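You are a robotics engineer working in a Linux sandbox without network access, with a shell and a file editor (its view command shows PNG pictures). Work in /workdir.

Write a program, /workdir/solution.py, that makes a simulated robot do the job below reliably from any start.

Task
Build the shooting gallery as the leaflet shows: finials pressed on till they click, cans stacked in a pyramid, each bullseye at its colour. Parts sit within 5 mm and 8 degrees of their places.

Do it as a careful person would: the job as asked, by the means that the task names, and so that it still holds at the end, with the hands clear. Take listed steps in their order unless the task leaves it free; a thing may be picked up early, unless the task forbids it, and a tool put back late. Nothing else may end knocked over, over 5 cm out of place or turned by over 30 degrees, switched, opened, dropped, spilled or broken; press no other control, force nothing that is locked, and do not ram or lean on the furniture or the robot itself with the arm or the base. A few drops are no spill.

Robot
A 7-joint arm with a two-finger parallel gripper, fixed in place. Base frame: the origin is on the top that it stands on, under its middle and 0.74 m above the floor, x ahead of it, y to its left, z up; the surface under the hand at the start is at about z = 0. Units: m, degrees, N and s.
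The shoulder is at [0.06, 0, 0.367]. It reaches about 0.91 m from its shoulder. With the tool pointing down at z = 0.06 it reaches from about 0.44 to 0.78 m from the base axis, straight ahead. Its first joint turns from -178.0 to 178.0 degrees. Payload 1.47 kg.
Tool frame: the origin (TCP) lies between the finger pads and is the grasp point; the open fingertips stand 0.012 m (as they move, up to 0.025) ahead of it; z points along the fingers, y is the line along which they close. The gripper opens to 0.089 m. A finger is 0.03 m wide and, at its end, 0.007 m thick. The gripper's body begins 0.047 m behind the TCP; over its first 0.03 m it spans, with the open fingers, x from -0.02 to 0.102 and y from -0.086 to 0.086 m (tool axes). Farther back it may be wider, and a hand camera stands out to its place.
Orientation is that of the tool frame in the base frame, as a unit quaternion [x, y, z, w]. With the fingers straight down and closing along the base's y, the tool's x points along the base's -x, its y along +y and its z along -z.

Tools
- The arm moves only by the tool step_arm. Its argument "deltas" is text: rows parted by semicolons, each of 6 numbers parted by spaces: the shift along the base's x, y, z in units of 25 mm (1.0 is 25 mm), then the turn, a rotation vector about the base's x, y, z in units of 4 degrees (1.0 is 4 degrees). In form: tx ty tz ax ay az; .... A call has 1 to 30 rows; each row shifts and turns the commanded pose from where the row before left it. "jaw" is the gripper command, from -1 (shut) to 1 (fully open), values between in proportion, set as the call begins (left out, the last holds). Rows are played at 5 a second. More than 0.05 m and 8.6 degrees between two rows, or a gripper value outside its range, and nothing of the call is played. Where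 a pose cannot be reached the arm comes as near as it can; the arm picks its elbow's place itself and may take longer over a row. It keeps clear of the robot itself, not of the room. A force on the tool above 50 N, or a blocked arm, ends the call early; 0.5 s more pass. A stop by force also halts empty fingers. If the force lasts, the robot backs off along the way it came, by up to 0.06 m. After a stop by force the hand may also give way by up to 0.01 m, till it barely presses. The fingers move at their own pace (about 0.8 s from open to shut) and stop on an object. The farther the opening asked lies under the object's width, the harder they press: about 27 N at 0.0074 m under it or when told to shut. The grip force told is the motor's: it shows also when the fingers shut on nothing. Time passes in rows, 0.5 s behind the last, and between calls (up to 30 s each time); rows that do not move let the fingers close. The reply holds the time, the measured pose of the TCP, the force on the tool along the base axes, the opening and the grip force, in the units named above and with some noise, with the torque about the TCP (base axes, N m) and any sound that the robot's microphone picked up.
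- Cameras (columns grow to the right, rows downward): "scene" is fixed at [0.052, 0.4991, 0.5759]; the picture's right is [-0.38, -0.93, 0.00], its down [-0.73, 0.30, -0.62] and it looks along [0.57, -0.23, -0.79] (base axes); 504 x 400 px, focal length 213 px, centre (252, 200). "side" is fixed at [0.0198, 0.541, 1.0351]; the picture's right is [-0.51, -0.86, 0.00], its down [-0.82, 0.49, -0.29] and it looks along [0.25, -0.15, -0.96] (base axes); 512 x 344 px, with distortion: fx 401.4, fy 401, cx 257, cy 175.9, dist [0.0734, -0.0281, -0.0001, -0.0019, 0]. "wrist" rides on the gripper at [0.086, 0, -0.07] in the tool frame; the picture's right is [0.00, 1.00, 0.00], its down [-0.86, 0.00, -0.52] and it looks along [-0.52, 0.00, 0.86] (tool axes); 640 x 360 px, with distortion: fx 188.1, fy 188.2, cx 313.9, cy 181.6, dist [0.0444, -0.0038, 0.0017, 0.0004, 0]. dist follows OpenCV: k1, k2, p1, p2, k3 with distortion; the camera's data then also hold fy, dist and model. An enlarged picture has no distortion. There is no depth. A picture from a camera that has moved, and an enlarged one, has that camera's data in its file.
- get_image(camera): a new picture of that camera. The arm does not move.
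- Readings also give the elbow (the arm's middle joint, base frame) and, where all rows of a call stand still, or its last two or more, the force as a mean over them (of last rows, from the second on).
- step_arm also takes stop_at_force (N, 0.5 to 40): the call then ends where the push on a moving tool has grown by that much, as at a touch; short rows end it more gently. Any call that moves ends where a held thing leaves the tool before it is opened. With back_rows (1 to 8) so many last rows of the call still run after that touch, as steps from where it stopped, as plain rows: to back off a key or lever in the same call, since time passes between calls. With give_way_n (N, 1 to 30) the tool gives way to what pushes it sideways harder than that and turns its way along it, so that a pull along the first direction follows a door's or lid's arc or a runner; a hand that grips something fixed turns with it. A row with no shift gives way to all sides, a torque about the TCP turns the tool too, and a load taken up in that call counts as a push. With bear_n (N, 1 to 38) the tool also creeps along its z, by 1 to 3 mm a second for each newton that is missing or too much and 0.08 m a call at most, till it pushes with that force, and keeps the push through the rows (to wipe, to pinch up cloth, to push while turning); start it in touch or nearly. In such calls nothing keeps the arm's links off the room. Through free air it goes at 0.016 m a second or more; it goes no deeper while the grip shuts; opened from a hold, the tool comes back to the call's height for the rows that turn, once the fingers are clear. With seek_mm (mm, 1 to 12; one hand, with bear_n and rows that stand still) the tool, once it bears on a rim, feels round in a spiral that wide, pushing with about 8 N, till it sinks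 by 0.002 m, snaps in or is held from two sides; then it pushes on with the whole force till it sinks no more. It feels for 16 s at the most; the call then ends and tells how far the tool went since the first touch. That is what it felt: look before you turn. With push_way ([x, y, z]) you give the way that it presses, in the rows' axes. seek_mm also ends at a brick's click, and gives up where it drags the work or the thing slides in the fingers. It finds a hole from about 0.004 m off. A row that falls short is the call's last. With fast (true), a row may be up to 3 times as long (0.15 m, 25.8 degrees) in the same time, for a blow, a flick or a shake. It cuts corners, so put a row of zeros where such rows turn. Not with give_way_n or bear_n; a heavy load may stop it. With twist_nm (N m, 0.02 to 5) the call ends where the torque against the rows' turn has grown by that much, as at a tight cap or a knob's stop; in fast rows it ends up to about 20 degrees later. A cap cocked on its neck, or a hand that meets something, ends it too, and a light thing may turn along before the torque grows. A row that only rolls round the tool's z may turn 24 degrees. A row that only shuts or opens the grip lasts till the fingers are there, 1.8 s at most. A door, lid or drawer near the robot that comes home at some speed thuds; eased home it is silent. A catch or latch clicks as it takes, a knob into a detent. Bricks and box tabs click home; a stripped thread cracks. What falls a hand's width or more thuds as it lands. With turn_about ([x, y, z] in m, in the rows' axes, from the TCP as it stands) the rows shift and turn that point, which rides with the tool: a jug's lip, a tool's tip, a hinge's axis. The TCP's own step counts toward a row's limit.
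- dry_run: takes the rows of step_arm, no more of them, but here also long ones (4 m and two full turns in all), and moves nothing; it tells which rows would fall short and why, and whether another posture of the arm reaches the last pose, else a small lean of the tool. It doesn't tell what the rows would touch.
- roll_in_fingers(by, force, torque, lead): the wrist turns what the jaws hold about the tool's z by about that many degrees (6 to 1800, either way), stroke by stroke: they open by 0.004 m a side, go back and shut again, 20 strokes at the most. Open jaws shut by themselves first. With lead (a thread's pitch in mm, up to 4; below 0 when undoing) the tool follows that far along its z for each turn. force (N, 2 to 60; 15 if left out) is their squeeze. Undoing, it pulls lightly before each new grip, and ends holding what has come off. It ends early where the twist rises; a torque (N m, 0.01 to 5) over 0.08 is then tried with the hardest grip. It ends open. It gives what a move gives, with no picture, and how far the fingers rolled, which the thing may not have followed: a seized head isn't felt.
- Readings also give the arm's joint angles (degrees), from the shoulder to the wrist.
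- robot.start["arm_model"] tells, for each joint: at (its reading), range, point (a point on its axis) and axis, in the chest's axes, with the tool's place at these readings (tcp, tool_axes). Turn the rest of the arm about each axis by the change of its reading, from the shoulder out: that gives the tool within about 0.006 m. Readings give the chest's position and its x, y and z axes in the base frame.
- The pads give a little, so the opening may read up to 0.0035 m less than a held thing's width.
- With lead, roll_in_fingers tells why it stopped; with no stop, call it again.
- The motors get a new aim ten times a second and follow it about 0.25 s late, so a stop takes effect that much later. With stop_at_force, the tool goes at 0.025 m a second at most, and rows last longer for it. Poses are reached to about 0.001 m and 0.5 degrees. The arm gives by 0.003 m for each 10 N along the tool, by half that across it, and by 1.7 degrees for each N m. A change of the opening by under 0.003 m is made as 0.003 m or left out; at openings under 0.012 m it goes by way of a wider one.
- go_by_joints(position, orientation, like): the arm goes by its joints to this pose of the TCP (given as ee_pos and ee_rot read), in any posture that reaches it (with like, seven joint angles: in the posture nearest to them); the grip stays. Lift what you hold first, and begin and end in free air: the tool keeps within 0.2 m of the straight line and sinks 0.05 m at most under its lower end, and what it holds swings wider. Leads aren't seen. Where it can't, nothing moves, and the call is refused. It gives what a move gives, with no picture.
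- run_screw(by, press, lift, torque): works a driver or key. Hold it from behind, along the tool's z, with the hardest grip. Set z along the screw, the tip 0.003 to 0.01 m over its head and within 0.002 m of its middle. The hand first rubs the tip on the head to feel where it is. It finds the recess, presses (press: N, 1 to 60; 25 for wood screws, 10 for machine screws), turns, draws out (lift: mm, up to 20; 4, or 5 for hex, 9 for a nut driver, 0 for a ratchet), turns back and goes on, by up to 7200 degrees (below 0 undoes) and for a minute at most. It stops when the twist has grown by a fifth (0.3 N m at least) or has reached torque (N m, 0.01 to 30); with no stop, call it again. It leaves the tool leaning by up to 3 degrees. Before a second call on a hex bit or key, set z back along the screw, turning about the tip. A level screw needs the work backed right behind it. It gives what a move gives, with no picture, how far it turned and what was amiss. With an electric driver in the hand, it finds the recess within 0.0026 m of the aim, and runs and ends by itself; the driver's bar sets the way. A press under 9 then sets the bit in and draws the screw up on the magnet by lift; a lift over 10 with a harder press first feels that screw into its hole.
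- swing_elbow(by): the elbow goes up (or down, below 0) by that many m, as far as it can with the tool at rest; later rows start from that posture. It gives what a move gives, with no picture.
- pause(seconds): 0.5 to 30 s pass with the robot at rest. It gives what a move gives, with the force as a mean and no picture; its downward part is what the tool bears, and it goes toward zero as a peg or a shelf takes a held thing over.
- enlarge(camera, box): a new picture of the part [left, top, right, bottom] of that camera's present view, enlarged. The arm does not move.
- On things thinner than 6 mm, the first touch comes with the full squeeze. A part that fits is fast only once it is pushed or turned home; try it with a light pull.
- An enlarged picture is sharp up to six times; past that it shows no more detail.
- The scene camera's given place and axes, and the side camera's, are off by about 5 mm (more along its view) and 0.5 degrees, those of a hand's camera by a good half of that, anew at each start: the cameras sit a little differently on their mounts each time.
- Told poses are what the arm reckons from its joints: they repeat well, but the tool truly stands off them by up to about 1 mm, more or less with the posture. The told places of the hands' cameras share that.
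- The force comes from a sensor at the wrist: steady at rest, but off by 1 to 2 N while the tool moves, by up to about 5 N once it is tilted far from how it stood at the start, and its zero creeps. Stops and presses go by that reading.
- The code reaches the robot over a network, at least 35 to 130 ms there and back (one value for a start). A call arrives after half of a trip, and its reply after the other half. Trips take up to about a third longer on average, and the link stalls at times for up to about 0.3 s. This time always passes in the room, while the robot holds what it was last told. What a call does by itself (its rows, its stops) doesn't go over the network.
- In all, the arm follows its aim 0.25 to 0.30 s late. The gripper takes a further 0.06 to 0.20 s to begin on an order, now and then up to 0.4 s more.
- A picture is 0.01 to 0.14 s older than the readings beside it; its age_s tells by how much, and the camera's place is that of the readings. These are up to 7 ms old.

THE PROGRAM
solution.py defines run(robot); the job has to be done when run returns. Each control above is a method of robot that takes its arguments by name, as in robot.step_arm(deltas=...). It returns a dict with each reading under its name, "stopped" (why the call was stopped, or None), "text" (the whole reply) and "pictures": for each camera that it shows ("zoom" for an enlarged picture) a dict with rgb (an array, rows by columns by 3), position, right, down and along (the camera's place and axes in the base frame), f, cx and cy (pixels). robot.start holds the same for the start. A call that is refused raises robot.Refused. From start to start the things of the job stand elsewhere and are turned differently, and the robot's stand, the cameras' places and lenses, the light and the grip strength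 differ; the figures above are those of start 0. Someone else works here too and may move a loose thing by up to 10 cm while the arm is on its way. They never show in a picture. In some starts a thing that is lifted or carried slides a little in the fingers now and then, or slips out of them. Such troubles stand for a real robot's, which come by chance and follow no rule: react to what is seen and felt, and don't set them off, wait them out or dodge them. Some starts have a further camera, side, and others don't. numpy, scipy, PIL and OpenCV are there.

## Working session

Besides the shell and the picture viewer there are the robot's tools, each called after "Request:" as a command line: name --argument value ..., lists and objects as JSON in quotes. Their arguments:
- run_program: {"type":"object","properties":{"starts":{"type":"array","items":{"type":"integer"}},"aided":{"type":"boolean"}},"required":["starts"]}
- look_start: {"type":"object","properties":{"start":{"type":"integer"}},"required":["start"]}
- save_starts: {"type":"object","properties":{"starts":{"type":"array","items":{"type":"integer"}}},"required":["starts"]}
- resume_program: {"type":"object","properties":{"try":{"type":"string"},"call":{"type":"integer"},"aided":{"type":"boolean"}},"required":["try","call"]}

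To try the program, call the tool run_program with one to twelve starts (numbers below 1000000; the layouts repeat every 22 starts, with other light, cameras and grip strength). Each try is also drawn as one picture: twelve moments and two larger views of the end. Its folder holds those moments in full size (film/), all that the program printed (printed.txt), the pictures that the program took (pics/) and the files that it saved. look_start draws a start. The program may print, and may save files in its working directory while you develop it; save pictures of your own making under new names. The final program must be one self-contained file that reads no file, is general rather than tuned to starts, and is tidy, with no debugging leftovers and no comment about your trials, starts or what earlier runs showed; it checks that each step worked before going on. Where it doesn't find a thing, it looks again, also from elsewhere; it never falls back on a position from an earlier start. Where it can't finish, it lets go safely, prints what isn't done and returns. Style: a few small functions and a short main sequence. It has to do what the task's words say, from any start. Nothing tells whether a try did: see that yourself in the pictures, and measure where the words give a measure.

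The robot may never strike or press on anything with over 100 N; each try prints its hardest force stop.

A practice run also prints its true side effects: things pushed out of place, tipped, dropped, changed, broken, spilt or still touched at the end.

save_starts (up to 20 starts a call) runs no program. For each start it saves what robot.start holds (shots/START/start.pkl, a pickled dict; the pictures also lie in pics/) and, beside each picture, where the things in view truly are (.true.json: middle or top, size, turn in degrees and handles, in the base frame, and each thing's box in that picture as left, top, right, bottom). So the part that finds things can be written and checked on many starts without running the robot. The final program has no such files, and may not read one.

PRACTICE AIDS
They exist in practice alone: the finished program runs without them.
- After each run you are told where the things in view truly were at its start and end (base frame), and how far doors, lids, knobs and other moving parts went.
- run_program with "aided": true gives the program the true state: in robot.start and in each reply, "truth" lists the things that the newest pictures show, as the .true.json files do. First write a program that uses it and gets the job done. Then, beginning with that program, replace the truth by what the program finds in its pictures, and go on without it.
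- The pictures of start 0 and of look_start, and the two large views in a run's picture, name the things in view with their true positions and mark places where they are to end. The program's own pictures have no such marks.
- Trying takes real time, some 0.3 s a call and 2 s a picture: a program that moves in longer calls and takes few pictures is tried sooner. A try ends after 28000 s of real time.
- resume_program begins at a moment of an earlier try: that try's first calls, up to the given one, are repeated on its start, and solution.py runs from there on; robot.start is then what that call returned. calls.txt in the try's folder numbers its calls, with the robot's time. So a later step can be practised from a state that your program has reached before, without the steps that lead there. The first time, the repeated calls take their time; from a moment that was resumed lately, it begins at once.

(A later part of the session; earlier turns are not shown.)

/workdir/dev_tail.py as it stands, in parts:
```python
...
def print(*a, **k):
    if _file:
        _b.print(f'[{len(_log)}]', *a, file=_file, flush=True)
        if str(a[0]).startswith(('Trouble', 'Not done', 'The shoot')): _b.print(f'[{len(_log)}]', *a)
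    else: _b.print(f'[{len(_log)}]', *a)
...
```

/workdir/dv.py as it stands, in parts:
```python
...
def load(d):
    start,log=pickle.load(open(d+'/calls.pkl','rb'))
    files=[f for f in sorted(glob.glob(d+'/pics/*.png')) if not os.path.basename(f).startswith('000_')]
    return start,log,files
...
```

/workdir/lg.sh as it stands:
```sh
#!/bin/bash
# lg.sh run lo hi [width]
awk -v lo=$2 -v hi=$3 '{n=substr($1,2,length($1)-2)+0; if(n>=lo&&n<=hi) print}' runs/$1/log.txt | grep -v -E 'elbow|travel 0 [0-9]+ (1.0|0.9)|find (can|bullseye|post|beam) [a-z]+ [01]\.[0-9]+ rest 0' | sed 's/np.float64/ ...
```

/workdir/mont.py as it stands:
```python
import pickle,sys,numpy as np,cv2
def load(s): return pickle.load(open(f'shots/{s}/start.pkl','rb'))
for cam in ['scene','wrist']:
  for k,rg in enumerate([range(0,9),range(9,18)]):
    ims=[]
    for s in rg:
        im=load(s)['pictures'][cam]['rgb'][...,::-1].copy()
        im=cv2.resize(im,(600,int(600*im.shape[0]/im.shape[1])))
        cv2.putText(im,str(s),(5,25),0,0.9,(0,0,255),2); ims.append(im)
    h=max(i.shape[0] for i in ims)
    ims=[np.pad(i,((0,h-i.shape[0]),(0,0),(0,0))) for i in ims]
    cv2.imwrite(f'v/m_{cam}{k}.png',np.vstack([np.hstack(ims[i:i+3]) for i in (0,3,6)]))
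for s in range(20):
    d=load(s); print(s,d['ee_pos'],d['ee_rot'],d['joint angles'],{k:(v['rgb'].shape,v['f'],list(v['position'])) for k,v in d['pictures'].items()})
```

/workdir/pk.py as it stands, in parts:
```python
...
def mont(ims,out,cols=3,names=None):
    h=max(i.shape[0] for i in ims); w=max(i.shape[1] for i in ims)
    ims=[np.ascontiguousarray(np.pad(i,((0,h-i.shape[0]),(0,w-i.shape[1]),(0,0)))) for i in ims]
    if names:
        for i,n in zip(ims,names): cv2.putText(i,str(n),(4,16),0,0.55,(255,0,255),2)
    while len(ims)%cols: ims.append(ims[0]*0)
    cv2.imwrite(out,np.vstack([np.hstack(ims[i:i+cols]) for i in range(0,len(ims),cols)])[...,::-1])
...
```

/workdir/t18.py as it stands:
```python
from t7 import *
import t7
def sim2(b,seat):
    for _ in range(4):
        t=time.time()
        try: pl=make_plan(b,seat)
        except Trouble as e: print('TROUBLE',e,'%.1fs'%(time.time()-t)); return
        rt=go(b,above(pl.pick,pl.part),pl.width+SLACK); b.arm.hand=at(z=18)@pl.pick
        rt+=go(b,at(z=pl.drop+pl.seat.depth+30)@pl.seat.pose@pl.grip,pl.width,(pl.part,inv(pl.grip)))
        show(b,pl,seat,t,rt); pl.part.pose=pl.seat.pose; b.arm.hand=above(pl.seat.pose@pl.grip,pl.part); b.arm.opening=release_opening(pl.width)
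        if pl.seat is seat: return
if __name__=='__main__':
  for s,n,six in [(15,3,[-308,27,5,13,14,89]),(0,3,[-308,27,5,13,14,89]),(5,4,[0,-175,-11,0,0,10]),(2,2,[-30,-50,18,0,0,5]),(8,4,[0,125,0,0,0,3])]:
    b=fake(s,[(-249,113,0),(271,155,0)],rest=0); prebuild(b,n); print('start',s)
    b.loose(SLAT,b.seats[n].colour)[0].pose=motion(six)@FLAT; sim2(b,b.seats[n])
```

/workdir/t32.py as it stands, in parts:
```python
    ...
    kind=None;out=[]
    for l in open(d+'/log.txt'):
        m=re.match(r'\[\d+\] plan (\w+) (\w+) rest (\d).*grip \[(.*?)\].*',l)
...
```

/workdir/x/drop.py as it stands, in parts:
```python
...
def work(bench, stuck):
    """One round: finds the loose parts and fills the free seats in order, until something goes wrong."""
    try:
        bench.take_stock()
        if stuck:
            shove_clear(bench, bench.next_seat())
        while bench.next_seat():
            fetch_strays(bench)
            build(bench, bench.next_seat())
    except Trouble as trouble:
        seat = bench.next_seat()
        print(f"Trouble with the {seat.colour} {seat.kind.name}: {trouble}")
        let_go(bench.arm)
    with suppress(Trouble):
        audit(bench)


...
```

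```bash
cd /workdir && ls runs/024_start1/s0*.pkl runs/024_start12/s0*.pkl runs/024_start16/s0*.pkl | tr '\n' ' '; python3 - <<'E'
import cv2,glob,numpy as np
from mont import mont
fs=['024_start1/o0189.jpg','024_start1/o0188.jpg','024_start1/o0187.jpg','024_start1/o0194.jpg','024_start12/o0256.jpg','024_start12/o0255.jpg','024_start12/o0254.jpg','024_start12/o0261.jpg','024_start12/o0262.jpg','024_start16/o0497.jpg','024_start16/o0496.jpg','024_start16/o0495.jpg']
ims=[]
for f in fs:
    im=cv2.imread('runs/'+f)
    if im is None: print('no',f); continue
    cv2.putText(im,f,(5,20),0,0.6,(255,0,255),2); ims.append(im[...,::-1])
mont(ims,'v/a.png',3)
E
```

```text
runs/024_start1/s0174.pkl runs/024_start1/s0271.pkl runs/024_start1/s0371.pkl runs/024_start1/s0463.pkl runs/024_start1/s0549.pkl runs/024_start1/s0635.pkl runs/024_start1/s0728.pkl runs/024_start1/s0814.pkl runs/024_start1/s0899.pkl runs/024_start1/s0990.pkl runs/024_start12/s0239.pkl runs/024_start12/s0342.pkl runs/024_start12/s0444.pkl runs/024_start12/s0543.pkl runs/024_start12/s0649.pkl runs/024_start12/s0759.pkl runs/024_start12/s0859.pkl runs/024_start12/s0961.pkl runs/024_start16/s0476.pkl 0 [0.4648, 0.2627, 0.3031] [0.0, 1.0, 0.0, 0.0] [16.6, 4.0, 16.7, 116.5, -1.3, 59.7, -146.1] {'scene': ((400, 504, 3), 213.2, [np.float64(0.052), np.float64(0.4991), np.float64(0.5759)]), 'wrist': ((360, 640, 3), 188.1, [np.float64(0.3785), np.float64(0.2633), np.float64(0.373)]), 'side': ((344, 512, 3), 401.4, [np.float64(0.0198), np.float64(0.541), np.float64(1.0351)])}
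1 [0.4965, -0.1971, 0.274] [-0.001, 1.0, 0.0, 0.0] [-19.2, 5.1, -5.2, 120.1, 0.6, 54.8, 155.2] {'scene': ((400, 504, 3), 211.6, [np.float64(0.0515), np.float64(-0.4991), np.float64(0.7356)]), 'wrist': ((360, 640, 3), 188.1, [np.float64(0.4097), np.float64(-0.1962), np.float64(0.3438)]), 'side': ((344, 512, 3), 420.4, [np.float64(0.5133), np.float64(-0.309), np.float64(1.0578)])}
2 [0.3114, -0.2491, 0.3158] [0.0, 1.0, -0.001, 0.0] [-49.5, -21.8, 4.3, 140.4, 1.8, 61.4, 133.7] {'scene': ((400, 504, 3), 190.5, [np.float64(0.2207), np.float64(-0.4984), np.float64(0.5756)]), 'wrist': ((360, 640, 3), 188.1, [np.float64(0.2245), np.float64(-0.2498), np.float64(0.3861)]), 'side': ((344, 512, 3), 406.8, [np.float64(0.2792), np.float64(-0.3491), np.float64(1.068)])}
3 [0.4588, -0.0669, 0.2705] [-0.001, 1.0, -0.001, 0.001] [-98.5, -54.0, 74.6, 131.5, 53.3, 76.7, 129.2] {'scene': ((400, 504, 3), 205.4, [np.float64(0.3993), np.float64(-0.4985), np.float64(0.7356)]), 'wrist': ((360, 640, 3), 188.1, [np.float64(0.3731), np.float64(-0.067), np.float64(0.3404)]), 'side': ((344, 512, 3), 400.4, [np.float64(0.6351), np.float64(-0.0687), np.float64(1.0173)])}
4 [0.4364, 0.0624, 0.3486] [-0.001, 1.0, 0.0, 0.001] [86.5, -45.3, -60.1, 128.7, -38.7, 80.5, -136.9] {'scene': ((400, 504, 3), 208.9, [np.float64(0.2212), np.float64(-0.4987), np.float64(0.7271)]), 'wrist': ((360, 640, 3), 188.1, [np.float64(0.3508), np.float64(0.0614), np.float64(0.4186)]), 'side': ((344, 512, 3), 360.7, [np.float64(0.4837), np.float64(-0.4359), np.float64(1.0724)])}
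5 [0.2092, 0.3607, 0.2886] [0.0, 1.0, 0.0, 0.0] [60.5, -12.6, 6.8, 136.8, 1.8, 55.7, -113.9] {'scene': ((400, 504, 3), 194.8, [np.float64(0.3996), np.float64(-0.4975), np.float64(0.5762)]), 'wrist': ((360, 640, 3), 188.1, [np.float64(0.1224), np.float64(0.36), np.float64(0.3586)]), 'side': ((344, 512, 3), 461.8, [np.float64(0.2294), np.float64(-0.1795), np.float64(1.0679)])}
6 [0.5269, -0.0891, 0.2617] [-0.001, 1.0, 0.0, 0.001] [65.3, 50.0, -92.3, 117.9, 52.8, 74.1, 131.9] {'scene': ((400, 504, 3), 203.7, [np.float64(0.4006), np.float64(-0.4991), np.float64(0.7353)]), 'wrist': ((360, 640, 3), 188.1, [np.float64(0.4396), np.float64(-0.0899), np.float64(0.3316)]), 'side': ((344, 512, 3), 461.8, [np.float64(0.5735), np.float64(0.1117), np.float64(1.3523)])}
7 [0.1641, -0.3705, 0.2999] [0.002, 1.0, 0.0, 0.001] [-79.1, -14.5, 4.5, 136.8, 1.4, 57.7, 104.7] {'scene': ((400, 504, 3), 249.2, [np.float64(0.3997), np.float64(0.4974), np.float64(0.7363)]), 'wrist': ((360, 640, 3), 188.1, [np.float64(0.0769), np.float64(-0.3696), np.float64(0.3697)]), 'side': ((344, 512, 3), 362.5, [np.float64(0.2925), np.float64(0.0209), np.float64(1.0307)])}
8 [0.3908, 0.3544, 0.2696] [0.0, 1.0, 0.0, 0.0] [40.4, 6.5, 6.8, 119.1, -1.0, 54.5, -132.3] {'scene': ((400, 504, 3), 205.5, [np.float64(0.0521), np.float64(-0.6474), np.float64(0.569)]), 'wrist': ((360, 640, 3), 188.1, [np.float64(0.3045), np.float64(0.3538), np.float64(0.3396)]), 'side': ((344, 512, 3), 405.8, [np.float64(0.4135), np.float64(0.3632), np.float64(1.032)])}
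9 [0.234, 0.3837, 0.3331] [0.0, 1.0, 0.0, 0.0] [59.7, -9.3, 5.6, 126.0, 1.0, 63.3, -115.2] {'scene': ((400, 504, 3), 237.8, [np.float64(0.4005), np.float64(-0.4973), np.float64(0.5679)]), 'wrist': ((360, 640, 3), 188.1, [np.float64(0.1488), np.float64(0.3841), np.float64(0.4033)]), 'side': ((344, 512, 3), 445.3, [np.float64(0.2406), np.float64(-0.2762), np.float64(1.0266)])}
10 [0.4433, -0.1331, 0.3518] [0.0, 1.0, 0.001, 0.0] [-105.2, -48.2, 65.4, 123.3, 43.0, 83.9, 124.7] {'scene': ((400, 504, 3), 231.4, [np.float64(0.3995), np.float64(-0.4988), np.float64(0.7354)]), 'wrist': ((360, 640, 3), 188.1, [np.float64(0.3571), np.float64(-0.1337), np.float64(0.4216)]), 'side': ((344, 512, 3), 459.3, [np.float64(0.4348), np.float64(-0.0282), np.float64(1.0366)])}
11 [0.391, 0.0978, 0.3621] [-0.001, 1.0, -0.001, 0.0] [70.4, -37.3, -43.2, 134.4, -25.3, 76.1, -139.9] {'scene': ((400, 504, 3), 171.0, [np.float64(0.4008), np.float64(0.4994), np.float64(0.7268)]), 'wrist': ((360, 640, 3), 188.1, [np.float64(0.3038), np.float64(0.0987), np.float64(0.4323)]), 'side': ((344, 512, 3), 455.5, [np.float64(0.1645), np.float64(0.4404), np.float64(1.0534)])}
12 [0.3156, 0.3853, 0.3178] [0.002, 1.0, 0.001, 0.0] [49.3, -0.8, 7.0, 119.5, 0.2, 61.3, -123.6] {'scene': ((400, 504, 3), 197.4, [np.float64(0.0506), np.float64(-0.6469), np.float64(0.577)]), 'wrist': ((360, 640, 3), 188.1, [np.float64(0.2288), np.float64(0.386), np.float64(0.3879)]), 'side': ((344, 512, 3), 459.2, [np.float64(0.1935), np.float64(-0.3245), np.float64(1.0044)])}
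13 [0.1828, -0.4266, 0.2709] [0.0, 1.0, 0.0, 0.0] [-74.3, -1.0, 0.4, 127.8, 0.0, 53.2, 106.0] {'scene': ((400, 504, 3), 204.3, [np.float64(0.3987), np.float64(0.4974), np.float64(0.5682)]), 'wrist': ((360, 640, 3), 188.1, [np.float64(0.0961), np.float64(-0.4275), np.float64(0.341)]), 'side': ((344, 512, 3), 356.9, [np.float64(0.2839), np.float64(-0.1484), np.float64(1.0814)])}
14 [0.2079, -0.474, 0.2572] [0.0, 1.0, 0.0, 0.0] [-68.3, 9.5, -4.6, 117.4, 0.9, 53.1, 106.7] {'scene': ((400, 504, 3), 224.1, [np.float64(0.399), np.float64(0.4973), np.float64(0.7361)]), 'wrist': ((360, 640, 3), 188.1, [np.float64(0.1209), np.float64(-0.4743), np.float64(0.3274)]), 'side': ((344, 512, 3), 461.8, [np.float64(0.3847), np.float64(-0.0713), np.float64(1.0525)])}
15 [0.3909, -0.3105, 0.2676] [0.0, 1.0, 0.0, 0.0] [-41.3, 1.0, -1.8, 126.1, 0.0, 52.9, 136.7] {'scene': ((400, 504, 3), 235.4, [np.float64(0.4003), np.float64(0.6475), np.float64(0.7361)]), 'wrist': ((360, 640, 3), 188.1, [np.float64(0.3039), np.float64(-0.3097), np.float64(0.3375)]), 'side': ((344, 512, 3), 461.2, [np.float64(0.394), np.float64(0.0698), np.float64(1.0277)])}
16 [0.3337, 0.3531, 0.3563] [0.0, 1.0, 0.0, 0.0] [45.9, -5.3, 6.1, 118.0, 0.6, 67.4, -128.3] {'scene': ((400, 504, 3), 195.7, [np.float64(0.0517), np.float64(-0.4983), np.float64(0.7276)]), 'wrist': ((360, 640, 3), 188.1, [np.float64(0.2464), np.float64(0.3536), np.float64(0.4264)]), 'side': ((344, 512, 3), 425.8, [np.float64(0.2938), np.float64(-0.1742), np.float64(1.034)])}
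17 [0.4611, -0.0411, 0.2927] [0.0, 1.0, 0.0, 0.0] [83.3, 59.4, -109.0, 129.1, 54.9, 84.0, 130.9] {'scene': ((400, 504, 3), 187.7, [np.float64(0.4007), np.float64(-0.4986), np.float64(0.7355)]), 'wrist': ((360, 640, 3), 188.1, [np.float64(0.3759), np.float64(-0.0409), np.float64(0.3629)]), 'side': ((344, 512, 3), 461.8, [np.float64(0.4154), np.float64(0.1352), np.float64(1.016)])}
18 [0.3616, -0.2807, 0.2853] [0.0, 1.0, 0.0, 0.0] [-46.4, -8.1, 3.3, 133.0, 0.6, 55.1, 136.6] {'scene': ((400, 504, 3), 218.1, [np.float64(0.3995), np.float64(-0.4989), np.float64(0.5753)]), 'wrist': ((360, 640, 3), 188.1, [np.float64(0.276), np.float64(-0.2803), np.float64(0.3554)]), 'side': ((344, 512, 3), 456.3, [np.float64(0.2974), np.float64(-0.4089), np.float64(1.0597)])}
19 [0.3121, -0.4233, 0.3071] [0.0, 1.0, 0.0, 0.0] [-57.2, 5.4, -2.1, 113.9, 0.2, 60.7, 120.6] {'scene': ((400, 504, 3), 253.3, [np.float64(0.3992), np.float64(0.4974), np.float64(0.7364)]), 'wrist': ((360, 640, 3), 188.1, [np.float64(0.2259), np.float64(-0.4229), np.float64(0.3767)]), 'side': ((344, 512, 3), 422.7, [np.float64(0.5256), np.float64(-0.0497), np.float64(1.0155)])}Traceback (most recent call last):
  File "<stdin>", line 2, in <module>
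ImportError: cannot import name 'mont' from 'mont' (/workdir/mont.py)
```

View /workdir/v/a.png

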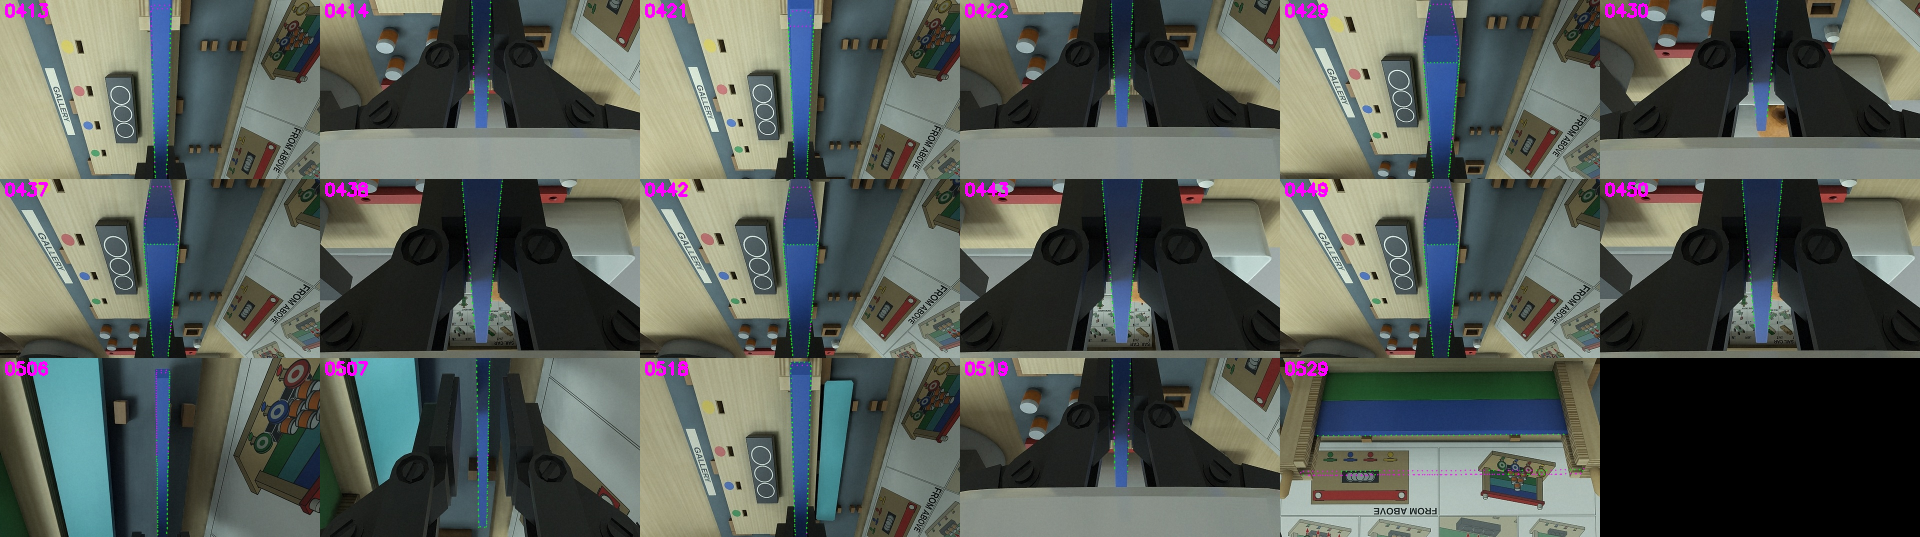

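```bash
cd /workdir && cat > mo.py <<'E'
import cv2,sys,numpy as np,glob
# mo.py cols scale run:n,n,n ...
cols,sc=int(sys.argv[1]),float(sys.argv[2]); ims=[]
for a in sys.argv[3:]:
    r,ns=a.split(':')
    for n in ns.split(','):
        im=cv2.imread('runs/%s/o%04d.jpg'%(r,int(n)))
        if im is None: print('no',r,n); continue
        im=cv2.resize(im,(int(640*sc),int(360*sc)),interpolation=cv2.INTER_AREA); cv2.putText(im,r[4:]+' '+n,(5,16),0,0.5,(255,0,255),1); ims.append(im)
while len(ims)%cols: ims.append(ims[0]*0)
cv2.imwrite('v/a.png',np.vstack([np.hstack(ims[i:i+cols]) for i in range(0,len(ims),cols)]))
E
python3 mo.py 3 0.9 024_start1:189,188,187 024_start12:256,255,254,261,262 024_start1:194 024_start16:497,496,495
```

```text
(no output)
```

View /workdir/v/a.png

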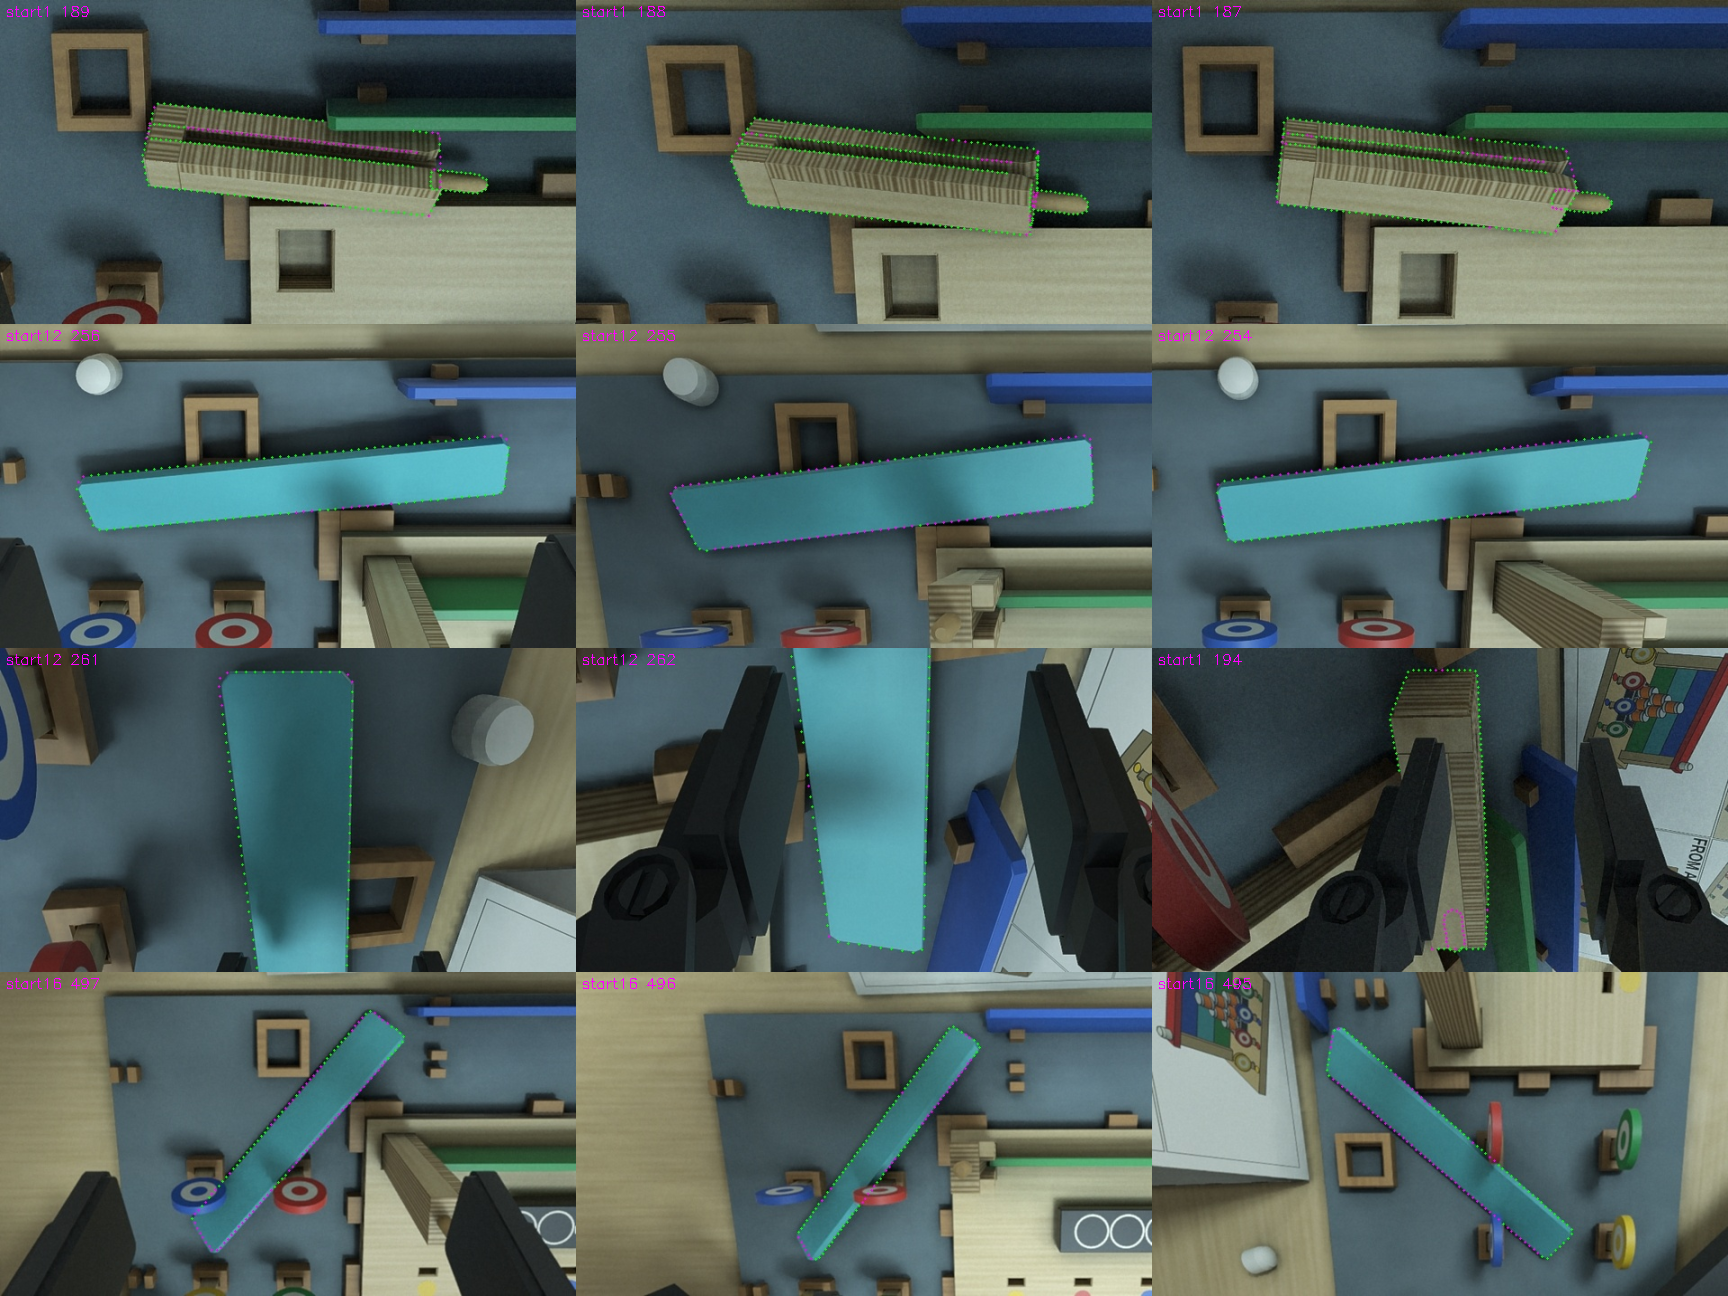

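```bash
cd /workdir && for d in runs/01[7-9]_* runs/02[0-2]_*; do grep -H "Trouble" $d/log.txt | sed 's/runs\///; s/\/log.txt//; s/Trouble with the //' | cut -c1-110 | head -4; done; python3 - <<'E'
import pickle,numpy as np
for r,ns in (('024_start12',(265,368,571,677,887,987)),('024_start1',(197,297))):
    s,log=pickle.load(open('runs/%s/calls.pkl'%r,'rb'))
    for n in ns:
        for i in range(n-3,n):
            nm,k,x=log[i]
            if 'stop_at_force' in k and k['stop_at_force']==6:
                rows=k['deltas'].split(';'); tot=np.array([[float(v) for v in q.split()] for q in rows]).sum(0)[:3]*25
                print(r,i+1,'left',(np.array(log[i-1][2]['ee_pos'])*1000+tot-np.array(x['ee_pos'])*1000).round(1),x['wrist_force'],x['torque'],str(x['stopped'])[:40],len(rows))
E
```

```text
017_start1:[41] wood post: there is no free way for the hand
017_start1:[69] wood post: there is no free way for the hand
017_start1:[97] wood post: there is no free way for the hand
017_start1:[125] wood post: there is no free way for the hand
017_start13:[322] white finial: the arm was stopped in row 19: the held thing left the tool
017_start13:[376] white finial: there is no free way for the hand
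017_start13:[429] white finial: there is no free way for the hand
017_start13:[512] white finial: the arm was stopped in row 6: the held thing left the tool
017_start3:[303] orange can: it is not where it should be
017_start3:[448] orange can: the arm was stopped in row 12: the held thing left the tool
017_start4:[42] wood post: there is no free way for the hand
017_start4:[69] wood post: there is no free way for the hand
017_start4:[97] wood post: there is no free way for the hand
017_start4:[125] wood post: there is no free way for the hand
017_start6:[416] orange can: it is not where it should be
017_start8:[434] orange can: it is not where it should be
018_start14:[490] yellow bullseye: the arm was stopped in row 11: the held thing left the tool
018_start14:[663] blue bullseye: the arm was stopped in row 26: the held thing left the tool
018_start15:[152] teal slat: the arm was stopped in row 8: the held thing left the tool
018_start15:[252] teal slat: there is no way to grip it
018_start15:[336] teal slat: there is no way to grip it
018_start15:[421] teal slat: there is no way to grip it
018_start16:[267] red beam: it is not where it should be
018_start4:[89] wood post: it is not where it should be
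018_start4:[315] white finial: there is no way to grip it
018_start4:[355] white finial: there is no way to grip it
018_start4:[397] white finial: there is no way to grip it
019_start0:[161] Trouble: test drop slat [-334.   74.   19.   -8.    7.  -90.]
019_start0:[161] teal slat: test
019_start0:[212] teal slat: the arm was stopped in row 11: the held thing left the tool
019_start0:[329] teal slat: none was found
019_start10:[131] Trouble: test drop slat [  0.  81. 173.   0.  -0.   0.]
019_start10:[131] green slat: test
019_start10:[225] green slat: none was found
019_start10:[305] green slat: none was found
019_start15:[159] Trouble: test drop slat [-118.   40.  173.   -0.    0.  -33.]
019_start15:[159] teal slat: test
019_start15:[259] teal slat: none was found
019_start15:[345] teal slat: none was found
019_start2:[163] Trouble: test drop slat [-285.   24.  173.   -0.   -0.  -77.]
019_start2:[163] teal slat: test
019_start2:[250] teal slat: the fingers did not get round it
019_start5:[75] wood post: the arm was stopped in row 8: the held thing left the tool
019_start5:[132] wood post: the arm was stopped in row 7: the held thing left the tool
019_start5:[269] Trouble: test drop slat [-58.  56. 174.   0.  -0.  15.]
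019_start5:[269] teal slat: test
019_start9:[165] Trouble: test drop slat [-281.   73.  173.    0.   -0.   75.]
019_start9:[165] teal slat: test
019_start9:[360] red beam: it is not where it should be
020_start23:[206] red beam: it is not where it should be
020_start24:[210] red beam: it is not where it should be
020_start27:[646] blue bullseye: the arm was stopped in row 1: the held thing left the tool
020_start28:[212] red beam: the fingers did not get round it
021_start30:[231] blue slat: it does not go in
021_start30:[401] white finial: the arm was stopped in row 11: the held thing left the tool
021_start30:[575] white finial: the arm was stopped in row 7: the held thing left the tool
021_start30:[712] white finial: none was found
021_start33:[263] white finial: there is no way to grip it
021_start33:[302] white finial: there is no way to grip it
021_start33:[339] white finial: there is no way to grip it
021_start33:[378] white finial: there is no way to grip it
021_start34:[552] orange can: the arm was stopped in row 12: the held thing left the tool
021_start35:[260] white finial: it is not where it should be
021_start35:[340] white finial: the arm was stopped in row 5: the held thing left the tool
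021_start35:[635] orange can: the arm was stopped in row 19: the held thing left the tool
021_start37:[462] orange can: it is not where it should be
022_start33:[442] orange can: it is not where it should be
022_start36:[276] white finial: it is not where it should be
024_start12 265 left [ -0.8   0.  -14.5] [-0.3, 1.4, -0.5] [-0.17, -0.06, -0.05] stopped in row 6: the force on the tool  8
024_start12 368 left [  0.2  -0.1 -13.2] [-1.1, 1.4, 2.4] [-0.27, -0.05, -0.08] stopped in row 6: the force on the tool  8
024_start12 571 left [  0.1   0.7 -14.8] [-0.5, 0.8, -0.2] [-0.08, -0.08, -0.02] stopped in row 5: the force on the tool  7
024_start12 677 left [ -0.5   0.1 -15.9] [0.7, 0.8, 0.8] [-0.12, 0.13, 0.02] stopped in row 5: the force on the tool  7
024_start12 887 left [  0.2  -0.3 -17.9] [-0.1, 0.8, 0.3] [-0.09, 0.01, -0.01] stopped in row 5: the force on the tool  8
024_start12 987 left [  0.4  -0.2 -13.4] [-0.3, 1.6, 1.7] [-0.27, 0.02, 0.02] stopped in row 5: the force on the tool  7
024_start1 197 left [  0.2  -0.2 -30.5] [0.1, -0.9, 2.3] [0.27, 0.07, -0.02] stopped in row 3: the force on the tool  8
024_start1 297 left [ -1.3   1.5 -31.9] [0.8, -0.9, 2.6] [0.2, 0.0, -0.13] stopped in row 3: the force on the tool  8
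```

```bash
cd /workdir && cat t27.py t31.py; cat t7.py | head -60
```

```text
from t18 import *
D=[(1,2,SLAT,1,[1,94,10,-36,0,0]),(6,3,SLAT,1,[-55,93,9,-34,0,0]),(7,3,SLAT,1,[-304,30,6,-17,-17,88]),(18,4,SLAT,1,[0,143,12,-8,1,2]),(18,4,SLAT,1,[0,131,13,-8,1,0]),(18,4,SLAT,1,[2,101,11,-5,0,0]),
(14,1,POST,2,[-108,99,6,0,3,-2]),(3,1,POST,2,[-112,68,18,0,0,-29]),(0,3,SLAT,1,[-370,59,-11,0,0,89]),(12,5,BEAM,0,[230,60,16,69,69,69])]
def case(i):
    s,n,kind,rest,six=D[i]
    b=fake(s,[(-249,113,0),(271,155,0)],rest=0); prebuild(b,n); print('case',i,'start',s,six)
    part=b.loose(kind,b.seats[n].colour)[0]; part.pose=motion(six)@kind.rests[rest].pose
    return b,b.seats[n],part
if __name__=='__main__':
  for i in map(int,sys.argv[1:]):
    b,seat,part=case(i); sim2(b,seat)
from t27 import *
D.append((16,4,SLAT,0,[0,189,-10,-31,0,1]))
for i in map(int,sys.argv[1:]):
    b,seat,part=case(i); t=time.time()
    try: a,z=shove_plan(b,part); print('  ',a[:3,3].round(),z[:3,3].round(),round(heading(a[:,0])),round(tilt(a)),go(b,above(a,part),1),'%.0fs'%(time.time()-t))
    except Trouble as e: print(e)
from dv import *
import dv
from geo import startinfo
dv.white_balance=lambda v:None; dv.dot_colours=lambda v,g:("yellow","red","blue","green")
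import builtins
LOG=[]
dv.print=lambda *a:LOG.append(a)
print=builtins.print
class FA(Arm):
    hand=None; opening=88
def fake(s,fin=None,seed=0,rest=1):
    d,R,o=startinfo(s); arm=FA(type('R',(),{'start':d})); arm.kit=at(o[0]*1000,o[1]*1000,11); arm.kit[:3,:3]=R; arm.hand=arm.within_reach(FRONT,25)
    b=Bench(arm,None); T=[t for f in glob.glob(f'shots/{s}/pics/*scene*.true.json') for t in json.load(open(f))['things']]
    for t in T:
        n=t['name'].split(); kind={'post':POST,'slat':SLAT,'beam':BEAM,'bullseye':BULLSEYE,'can':CAN}[n[-1]]
        P=inv(arm.kit)@at(t['centre'][0]*1000,t['centre'][1]*1000,11)@turn(z=t['yaw']); b.parts.append(Part(kind,'wood' if kind is POST else 'red' if kind is BEAM else 'orange' if kind is CAN else n[0],P)); b.holders+=[o.put(P) for o in kind.holder]
    r=np.random.default_rng(s+100*seed)
    b.parts+=[Part(FINIAL,'white',at(*p[:2],float(ground(np.array([*p[:2],0.]))))@turn(z=p[2] if len(p)>2 else r.uniform(0,360))@FINIAL.rests[rest].pose) for p in fin or [(-345,240),(227,189)]]
    return b
def go(b,end,opening,load=None):
    b.arm.opening=min(opening,b.arm.opening) if not load else opening
    try: b.route(end,load); out='' if LOG[-1][1]==0 and LOG[-1][3]>0.9 else ' route(%s,%s,%s,%s)'%LOG[-1][1:5]
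    except Trouble: out=' NOROUTE(%s)'%LOG[-1][4]
    b.arm.hand=end; b.arm.opening=opening; return out
def show(b,pl,seat,t,rt):
    part=pl.part; so=b.solids(part); w=pl.width; h=pl.seat.pose@pl.grip
    g=lambda h,o:round(clearance(apply(h,hand_cloud(round(o))[0]),so,hand_cloud(round(o))[1]),1)
    if QUIET and not rt and pl.cost<7: return
    print(seat.kind.name,seat.colour,'r',part.kind.rests.index(part.kind.rest(part.pose)),'c%.1f'%pl.cost,'| pick',pl.pick[:3,3].round(),'yaw',round(heading(pl.pick[:,0])),'tilt',round(tilt(pl.pick)),'st',round(b.arm.spare(pl.pick)),'gap',g(pl.pick,w+SLACK),'| place',('seat' if pl.seat is seat else pl.seat.pose[:3,3].round()),'yaw',round(heading(h[:,0])),'tilt',round(tilt(h)),'gap',g(h,release_opening(w)),'%.1fs'%(time.time()-t),rt)
QUIET=False
def sim(b,seats=None):
    for seat in seats or b.seats:
      for part in b.strays():
        with suppress(NoRoom):
            t=time.time(); pl=fetch_plan(b,part); rt=go(b,above(pl.pick,pl.part),pl.width+SLACK); b.arm.hand=at(z=18)@pl.pick
            rt+=go(b,at(z=30)@pl.seat.pose@pl.grip,pl.width,(pl.part,inv(pl.grip))); print('FETCH',end=' '); show(b,pl,b.seats[6],t,rt+' ')
            pl.part.pose=pl.seat.pose; b.arm.hand=above(pl.seat.pose@pl.grip,pl.part); b.arm.opening=release_opening(pl.width)
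      for _ in range(5):
        t=time.time()
        try: pl=make_plan(b,seat)
        except Trouble as e: print(seat.kind.name,seat.colour,'TROUBLE',e,[p.pose[:3,3].round() for p in b.loose(seat.kind,seat.colour)],'%.1fs'%(time.time()-t)); break
        rt=go(b,above(pl.pick,pl.part),pl.width+SLACK); b.arm.hand=at(z=18)@pl.pick
        rt+=go(b,at(z=pl.seat.depth+30)@pl.seat.pose@pl.grip,pl.width,(pl.part,inv(pl.grip)))
        show(b,pl,seat,t,rt); pl.part.pose=pl.seat.pose; b.arm.hand=above(pl.seat.pose@pl.grip,pl.part); b.arm.opening=release_opening(pl.width)
        if pl.seat is seat:
            seat.part=pl.part; rt=go(b,b.arm.within_reach(FRONT,25),88); rt and print('  front',rt); break
def prebuild(b,n):
    for seat in b.seats[:n]:
        seat.part=b.loose(seat.kind,seat.colour)[0]; seat.part.pose=seat.pose
if __name__=='__main__':
  QUIET='-q' in sys.argv
  for s in map(int,[a for a in sys.argv[1:] if a!='-q']):
    b=fake(s); print('start',s,b.arm.shoulder); sim(b)
```

```bash
cd /workdir && ./lg.sh 024_start12 1250 1520 | cut -c1-200 | grep -v "elbow\|leaflet" | head -20; ./lg.sh 024_start16 70 260 | cut -c1-200 | grep -v "elbow\|leaflet\|find slat" | head -30; python3 mo.py 3 0.9 024_start12:1346,1345,1344 024_start1:478,477,476
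```

```text
[1253] closed 5.9 [0.02 0.1 0.25] [-0.3, 0.7, 0.3] [-0.07, -0.04, 0.0] 26.8
[1254] lifted 5.9 [-0.5, 0.5, 0.3] [-0.06, -0.07, 0.01]
[1256] ! step_arm {'heard': 'thud'}
[1256] Trouble: test drop slat [ 1. 108. 174. -0. -0. -0.]
[1256] Trouble with the blue slat: test
[1346] inspect slat blue 1 96 1:0.88 1:0.88 1:0.88 1:0.88 1:0.67
[1346] find slat blue 0.88 rest 1 [ 1. 94. 9. -33. 0. 0.] 1:0.88 1:0.88 1:0.88 rivals 0
[1346] Trouble with the blue slat: there is no way to grip it
[1386] find slat blue 0.87 rest 1 [ 1. 94. 9. -33. 0. -0.] rivals 0
[1386] Trouble with the blue slat: there is no way to grip it
[1427] find slat blue 0.88 rest 1 [ 1. 94. 9. -33. 0. -0.] rivals 0
[1427] shove [-131.67 95.48 19.83] [68.33 95.22 19.83] 89.92445966823507 15.000000000000043
[1476] find slat blue 0.88 rest 1 [ 16. 94. 9. -33. 0. -0.] rivals 0
[1476] Trouble with the blue slat: there is no way to grip it
[1518] find slat blue 0.88 rest 1 [ 16. 94. 9. -33. 0. -0.] rivals 0
[1518] Trouble with the blue slat: there is no way to grip it
[74] closed 23.9 [ 0.05 0.07 -0.32] [0.1, 0.2, 0.0] [-0.04, -0.03, 0.01] 28.4
[75] lifted 23.9 [-0.2, 0.1, -0.8] [-0.01, -0.03, 0.0]
[77] Trouble: test drop post [-160. 90. 48. -0. 0. 0.]
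[77] Trouble with the wood post: test
[119] find post wood 0.91 rest 3 [-235. 87. 0. -0. 0. -177.] 3:0.87 1:0.86 1:0.82 rivals 4
[119] plan post wood rest 3 cost 2.1 grip [ 2.8 0. 63.9 -0. 45. -0. ] pick [-236. 87. 15.] yaw 3 tilt 45 roll 0 92 seat
[129] sight post [ 0.22 0.45 -0.57 0. -0. -0.08] 0.93 [0.94 0.88 0.88 0.51] 3
[132] Trouble with the wood post: the fingers did not get round it
[179] find post wood 0.91 rest 3 [-235. 87. 0. 0. 0. -177.] 3:0.87 1:0.86 1:0.83 rivals 5
[179] shove [-154.74 90.63 16.35] [-194.69 88.7 16.35] 92.76604419348573 15.000000000000018
[230] find post wood 0.91 rest 3 [-245. 85. 0. 0. -0. -177.] 1:0.87 3:0.85 1:0.82 rivals 4
[230] plan post wood rest 3 cost 2.0 grip [ 2.8 0. 63.9 -0. 45. -0. ] pick [-247. 85. 15.] yaw 3 tilt 45 roll 0 87 seat
[240] sight post [ 0.06 0.44 -0.66 0. -0. -0. ] 0.94 [0.91 0.88 0.85 0.52] 3
[247] closed 27.9 [-0.34 0.02 -0.32] [-2.2, 2.3, 6.6] [-0.21, 0.13, -0.11] 28.3
[248] lifted 27.9 [-0.6, 0.4, -0.8] [-0.09, -0.05, 0.0]
[255] in hand [ 0.01 0.23 -0.68 0.23 -0.09 0.03] [0.86, 0.9, 0.89]
[255] site [-0.53 0.53 0.05] 0.77
[259] lined up [-0.32 0.12 0.04 0.28 0.01 -0.02]
[260] lowered [-0.12 -0.1 -0.14 0.15 0.07 0.04] [-0.5, -0.2, 0.6] [-0.02, 0.04, 0.03] 27.9 True
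```

View /workdir/v/a.png

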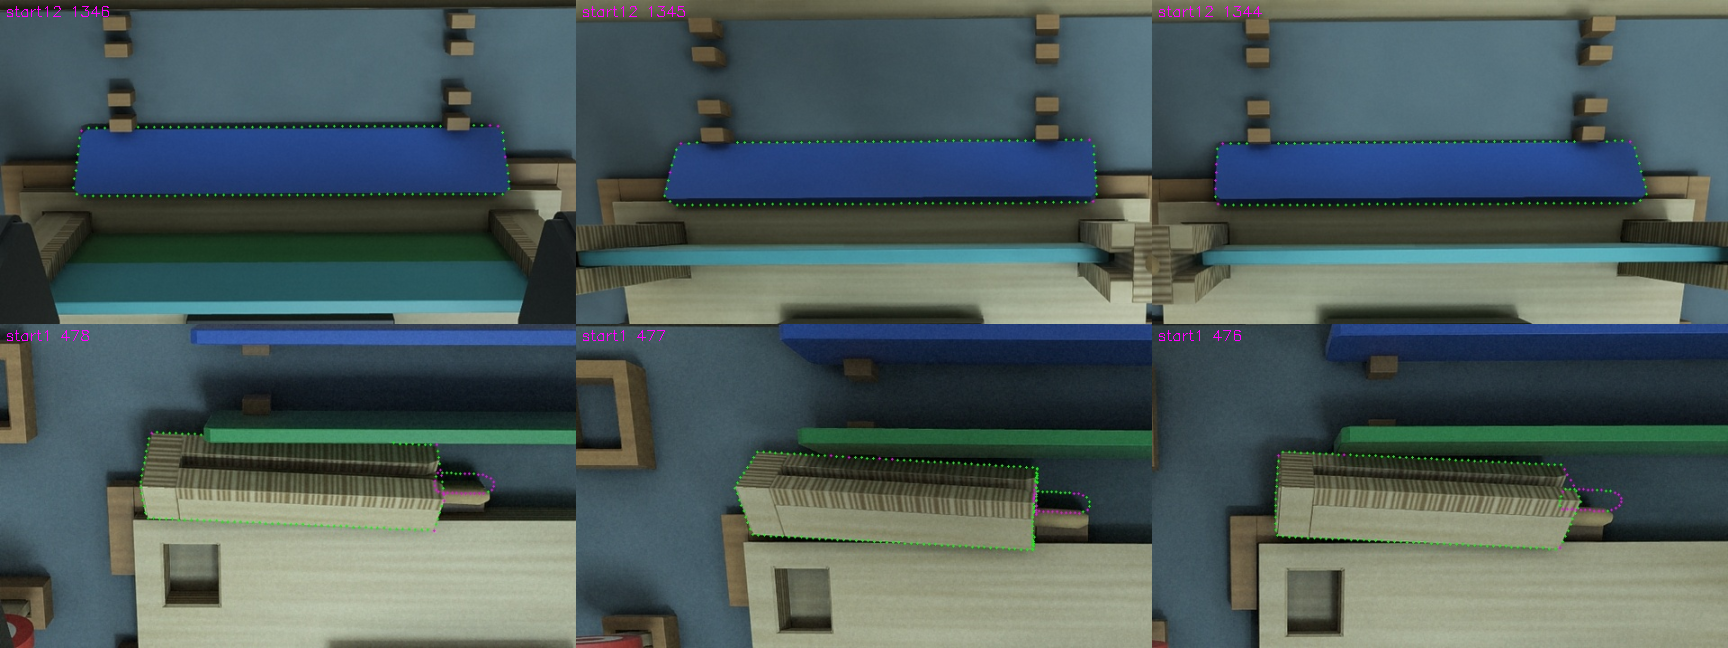

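```bash
cd /workdir && python3 - <<'E'
import pickle,numpy as np,re
for r in ('024_start12','024_start1','024_start16'):
    s,log=pickle.load(open('runs/%s/calls.pkl'%r,'rb'))
    for l in open('runs/%s/log.txt'%r):
        m=re.match(r'\[(\d+)\] shove',l)
        if not m: continue
        n=int(m.group(1)); print(r,l.strip()[:90])
        for i in range(n,n+16):
            nm,k,x=log[i]
            if 'stop_at_force' in k:
                rows=k['deltas'].split(';'); tot=np.array([[float(v) for v in q.split()] for q in rows]).sum(0)[:3]*25
                print('   ',i+1,k['stop_at_force'],'asked',tot.round(),'went',(np.array(x['ee_pos'])*1000-np.array(log[i-1][2]['ee_pos'])*1000).round(1),x['wrist_force'],x['torque'],str(x['stopped'])[:30])
E
```

```text
024_start12 [461] shove [-40.22 114.63  26.09] [-239.07   93.23   26.09] 96.14114822819626 15.00000000
    465 5 asked [  1.  -0. -35.] went [  1.5   0.  -35.3] [-0.4, 1.5, -0.4] [-0.22, -0.05, 0.04] None
    466 10 asked [-117.   94.    0.] went [-116.9   93.5    0.6] [-0.7, 1.1, -0.5] [-0.16, -0.1, 0.04] None
    467 10 asked [-39.  31.   0.] went [-39.3  30.5  -0.3] [-0.9, 0.9, -0.6] [-0.13, -0.13, 0.04] None
024_start12 [777] shove [-78.43 115.39  22.86] [-275.77   82.84   22.86] 99.36568712079642 15.00000000
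    781 5 asked [  0.  -0. -35.] went [  0.8   0.2 -35.2] [-0.1, 0.7, -0.6] [-0.1, -0.01, 0.03] None
    782 10 asked [-119.   85.    0.] went [-120.7   83.8   -0.7] [-0.3, 0.1, -0.4] [0.01, -0.05, 0.02] None
    783 10 asked [-44.  31.   0.] went [-43.9  31.1   0.5] [-0.4, 0.1, -0.6] [0.0, -0.06, 0.01] None
024_start12 [1082] shove [-105.56  118.45   23.56] [-296.85   60.08   23.56] 106.96991099442938 15.000
    1086 5 asked [  1.  -0. -35.] went [  0.8  -0.3 -35.1] [-0.3, 0.7, 0.2] [-0.07, -0.06, 0.01] None
    1087 10 asked [-132.   70.    0.] went [-1.318e+02  7.280e+01 -1.000e-01] [0.3, 0.7, 0.4] [-0.06, 0.02, -0.01] None
    1088 10 asked [-44.  23.   0.] went [-43.8  23.7   0.2] [-0.3, 0.9, 0.2] [-0.09, -0.03, 0.01] None
024_start12 [1427] shove [-131.67   95.48   19.83] [68.33 95.22 19.83] 89.92445966823507 15.0000000000
    1433 5 asked [ -0.  -0. -35.] went [ -0.1  -0.2 -35.6] [0.0, 0.5, 0.6] [-0.04, -0.01, 0.0] None
    1434 10 asked [ 106. -106.    0.] went [ 104.8 -104.4    0.5] [-0.1, 1.2, 2.3] [0.0, 0.03, -0.01] None
    1435 10 asked [ 35. -35.   0.] went [ 35.1 -35.3   0.1] [-0.2, 0.3, 1.2] [0.04, -0.02, -0.01] None
024_start12 [1560] shove [-116.7    95.67   19.89] [83.3  95.44 19.89] 89.93494221363328 15.0000000000
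    1566 5 asked [  0.   0. -35.] went [  1.1   0.4 -34.2] [-0.6, 0.1, 1.1] [0.03, -0.1, 0.01] None
    1567 10 asked [ 106. -106.    0.] went [ 105.1 -105.3    0.5] [-0.2, 0.6, 0.4] [-0.06, -0.04, 0.01] None
    1568 10 asked [ 35. -35.   0.] went [ 34.7 -35.5  -0.1] [-0.5, 0.9, 1.0] [-0.09, -0.09, 0.03] None
024_start12 [1692] shove [-116.56   95.46   19.72] [83.44 95.24 19.72] 89.93898858885541 15.0000000000
    1698 5 asked [  0.  -0. -35.] went [  0.1  -0.3 -35. ] [-0.3, 0.5, 0.6] [-0.05, -0.06, 0.02] None
    1699 10 asked [ 106. -106.    0.] went [ 104.7 -104.8    0.2] [-0.6, 0.6, 0.4] [-0.08, -0.09, 0.02] None
    1700 10 asked [ 35. -35.   0.] went [ 34.9 -35.7   0.2] [-0.7, 0.3, 1.0] [-0.04, -0.12, 0.02] None
024_start1 [386] shove [-205.71  103.33   25.13] [-26.54  86.07  25.13] 84.49897600682172 0.0
    390 5 asked [  0.   1. -34.] went [  0.2   0.6 -33.7] [0.5, -0.7, 0.2] [0.09, 0.09, 0.02] None
    391 10 asked [-145.   14.    0.] went [-62.5   8.4   4.8] [2.6, -0.6, 0.5] [0.06, 0.06, 0.03] stopped in row 16: the force o
024_start1 [650] shove [-154.92   95.19   27.52] [44.71 82.91 27.52] 86.48179631529652 0.0
    654 5 asked [ -0.   1. -35.] went [ -0.3   0.6 -34.7] [0.1, -0.9, 1.0] [0.13, 0.03, 0.02] None
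    655 10 asked [-150.    9.    0.] went [-13.1   1.3   4.3] [2.0, -0.8, 1.0] [0.11, -0.01, 0.03] stopped in row 6: the force on
024_start1 [913] shove [-155.02   94.98   27.65] [44.66 83.64 27.65] 86.74911556196275 0.0
    917 5 asked [ -0.   0. -35.] went [ -0.2  -0.4 -34.6] [-0.1, -0.9, 1.2] [0.13, -0.01, 0.02] None
    918 10 asked [-146.    8.    0.] went [-13.3   1.6   5.7] [1.4, -0.5, 1.5] [0.07, -0.04, 0.03] stopped in row 6: the force on
024_start16 [179] shove [-154.74   90.63   16.35] [-194.69   88.7    16.35] 92.76604419348573 15.00000
    186 5 asked [  0.  -0. -35.] went [  0.4   0.  -33.6] [-0.2, 0.4, 0.0] [-0.06, -0.04, 0.02] None
    187 10 asked [-30.  27.   0.] went [-17.   14.9   0.2] [2.0, -1.2, 0.0] [-0.15, -0.05, 0.04] stopped in row 8: the force on
```

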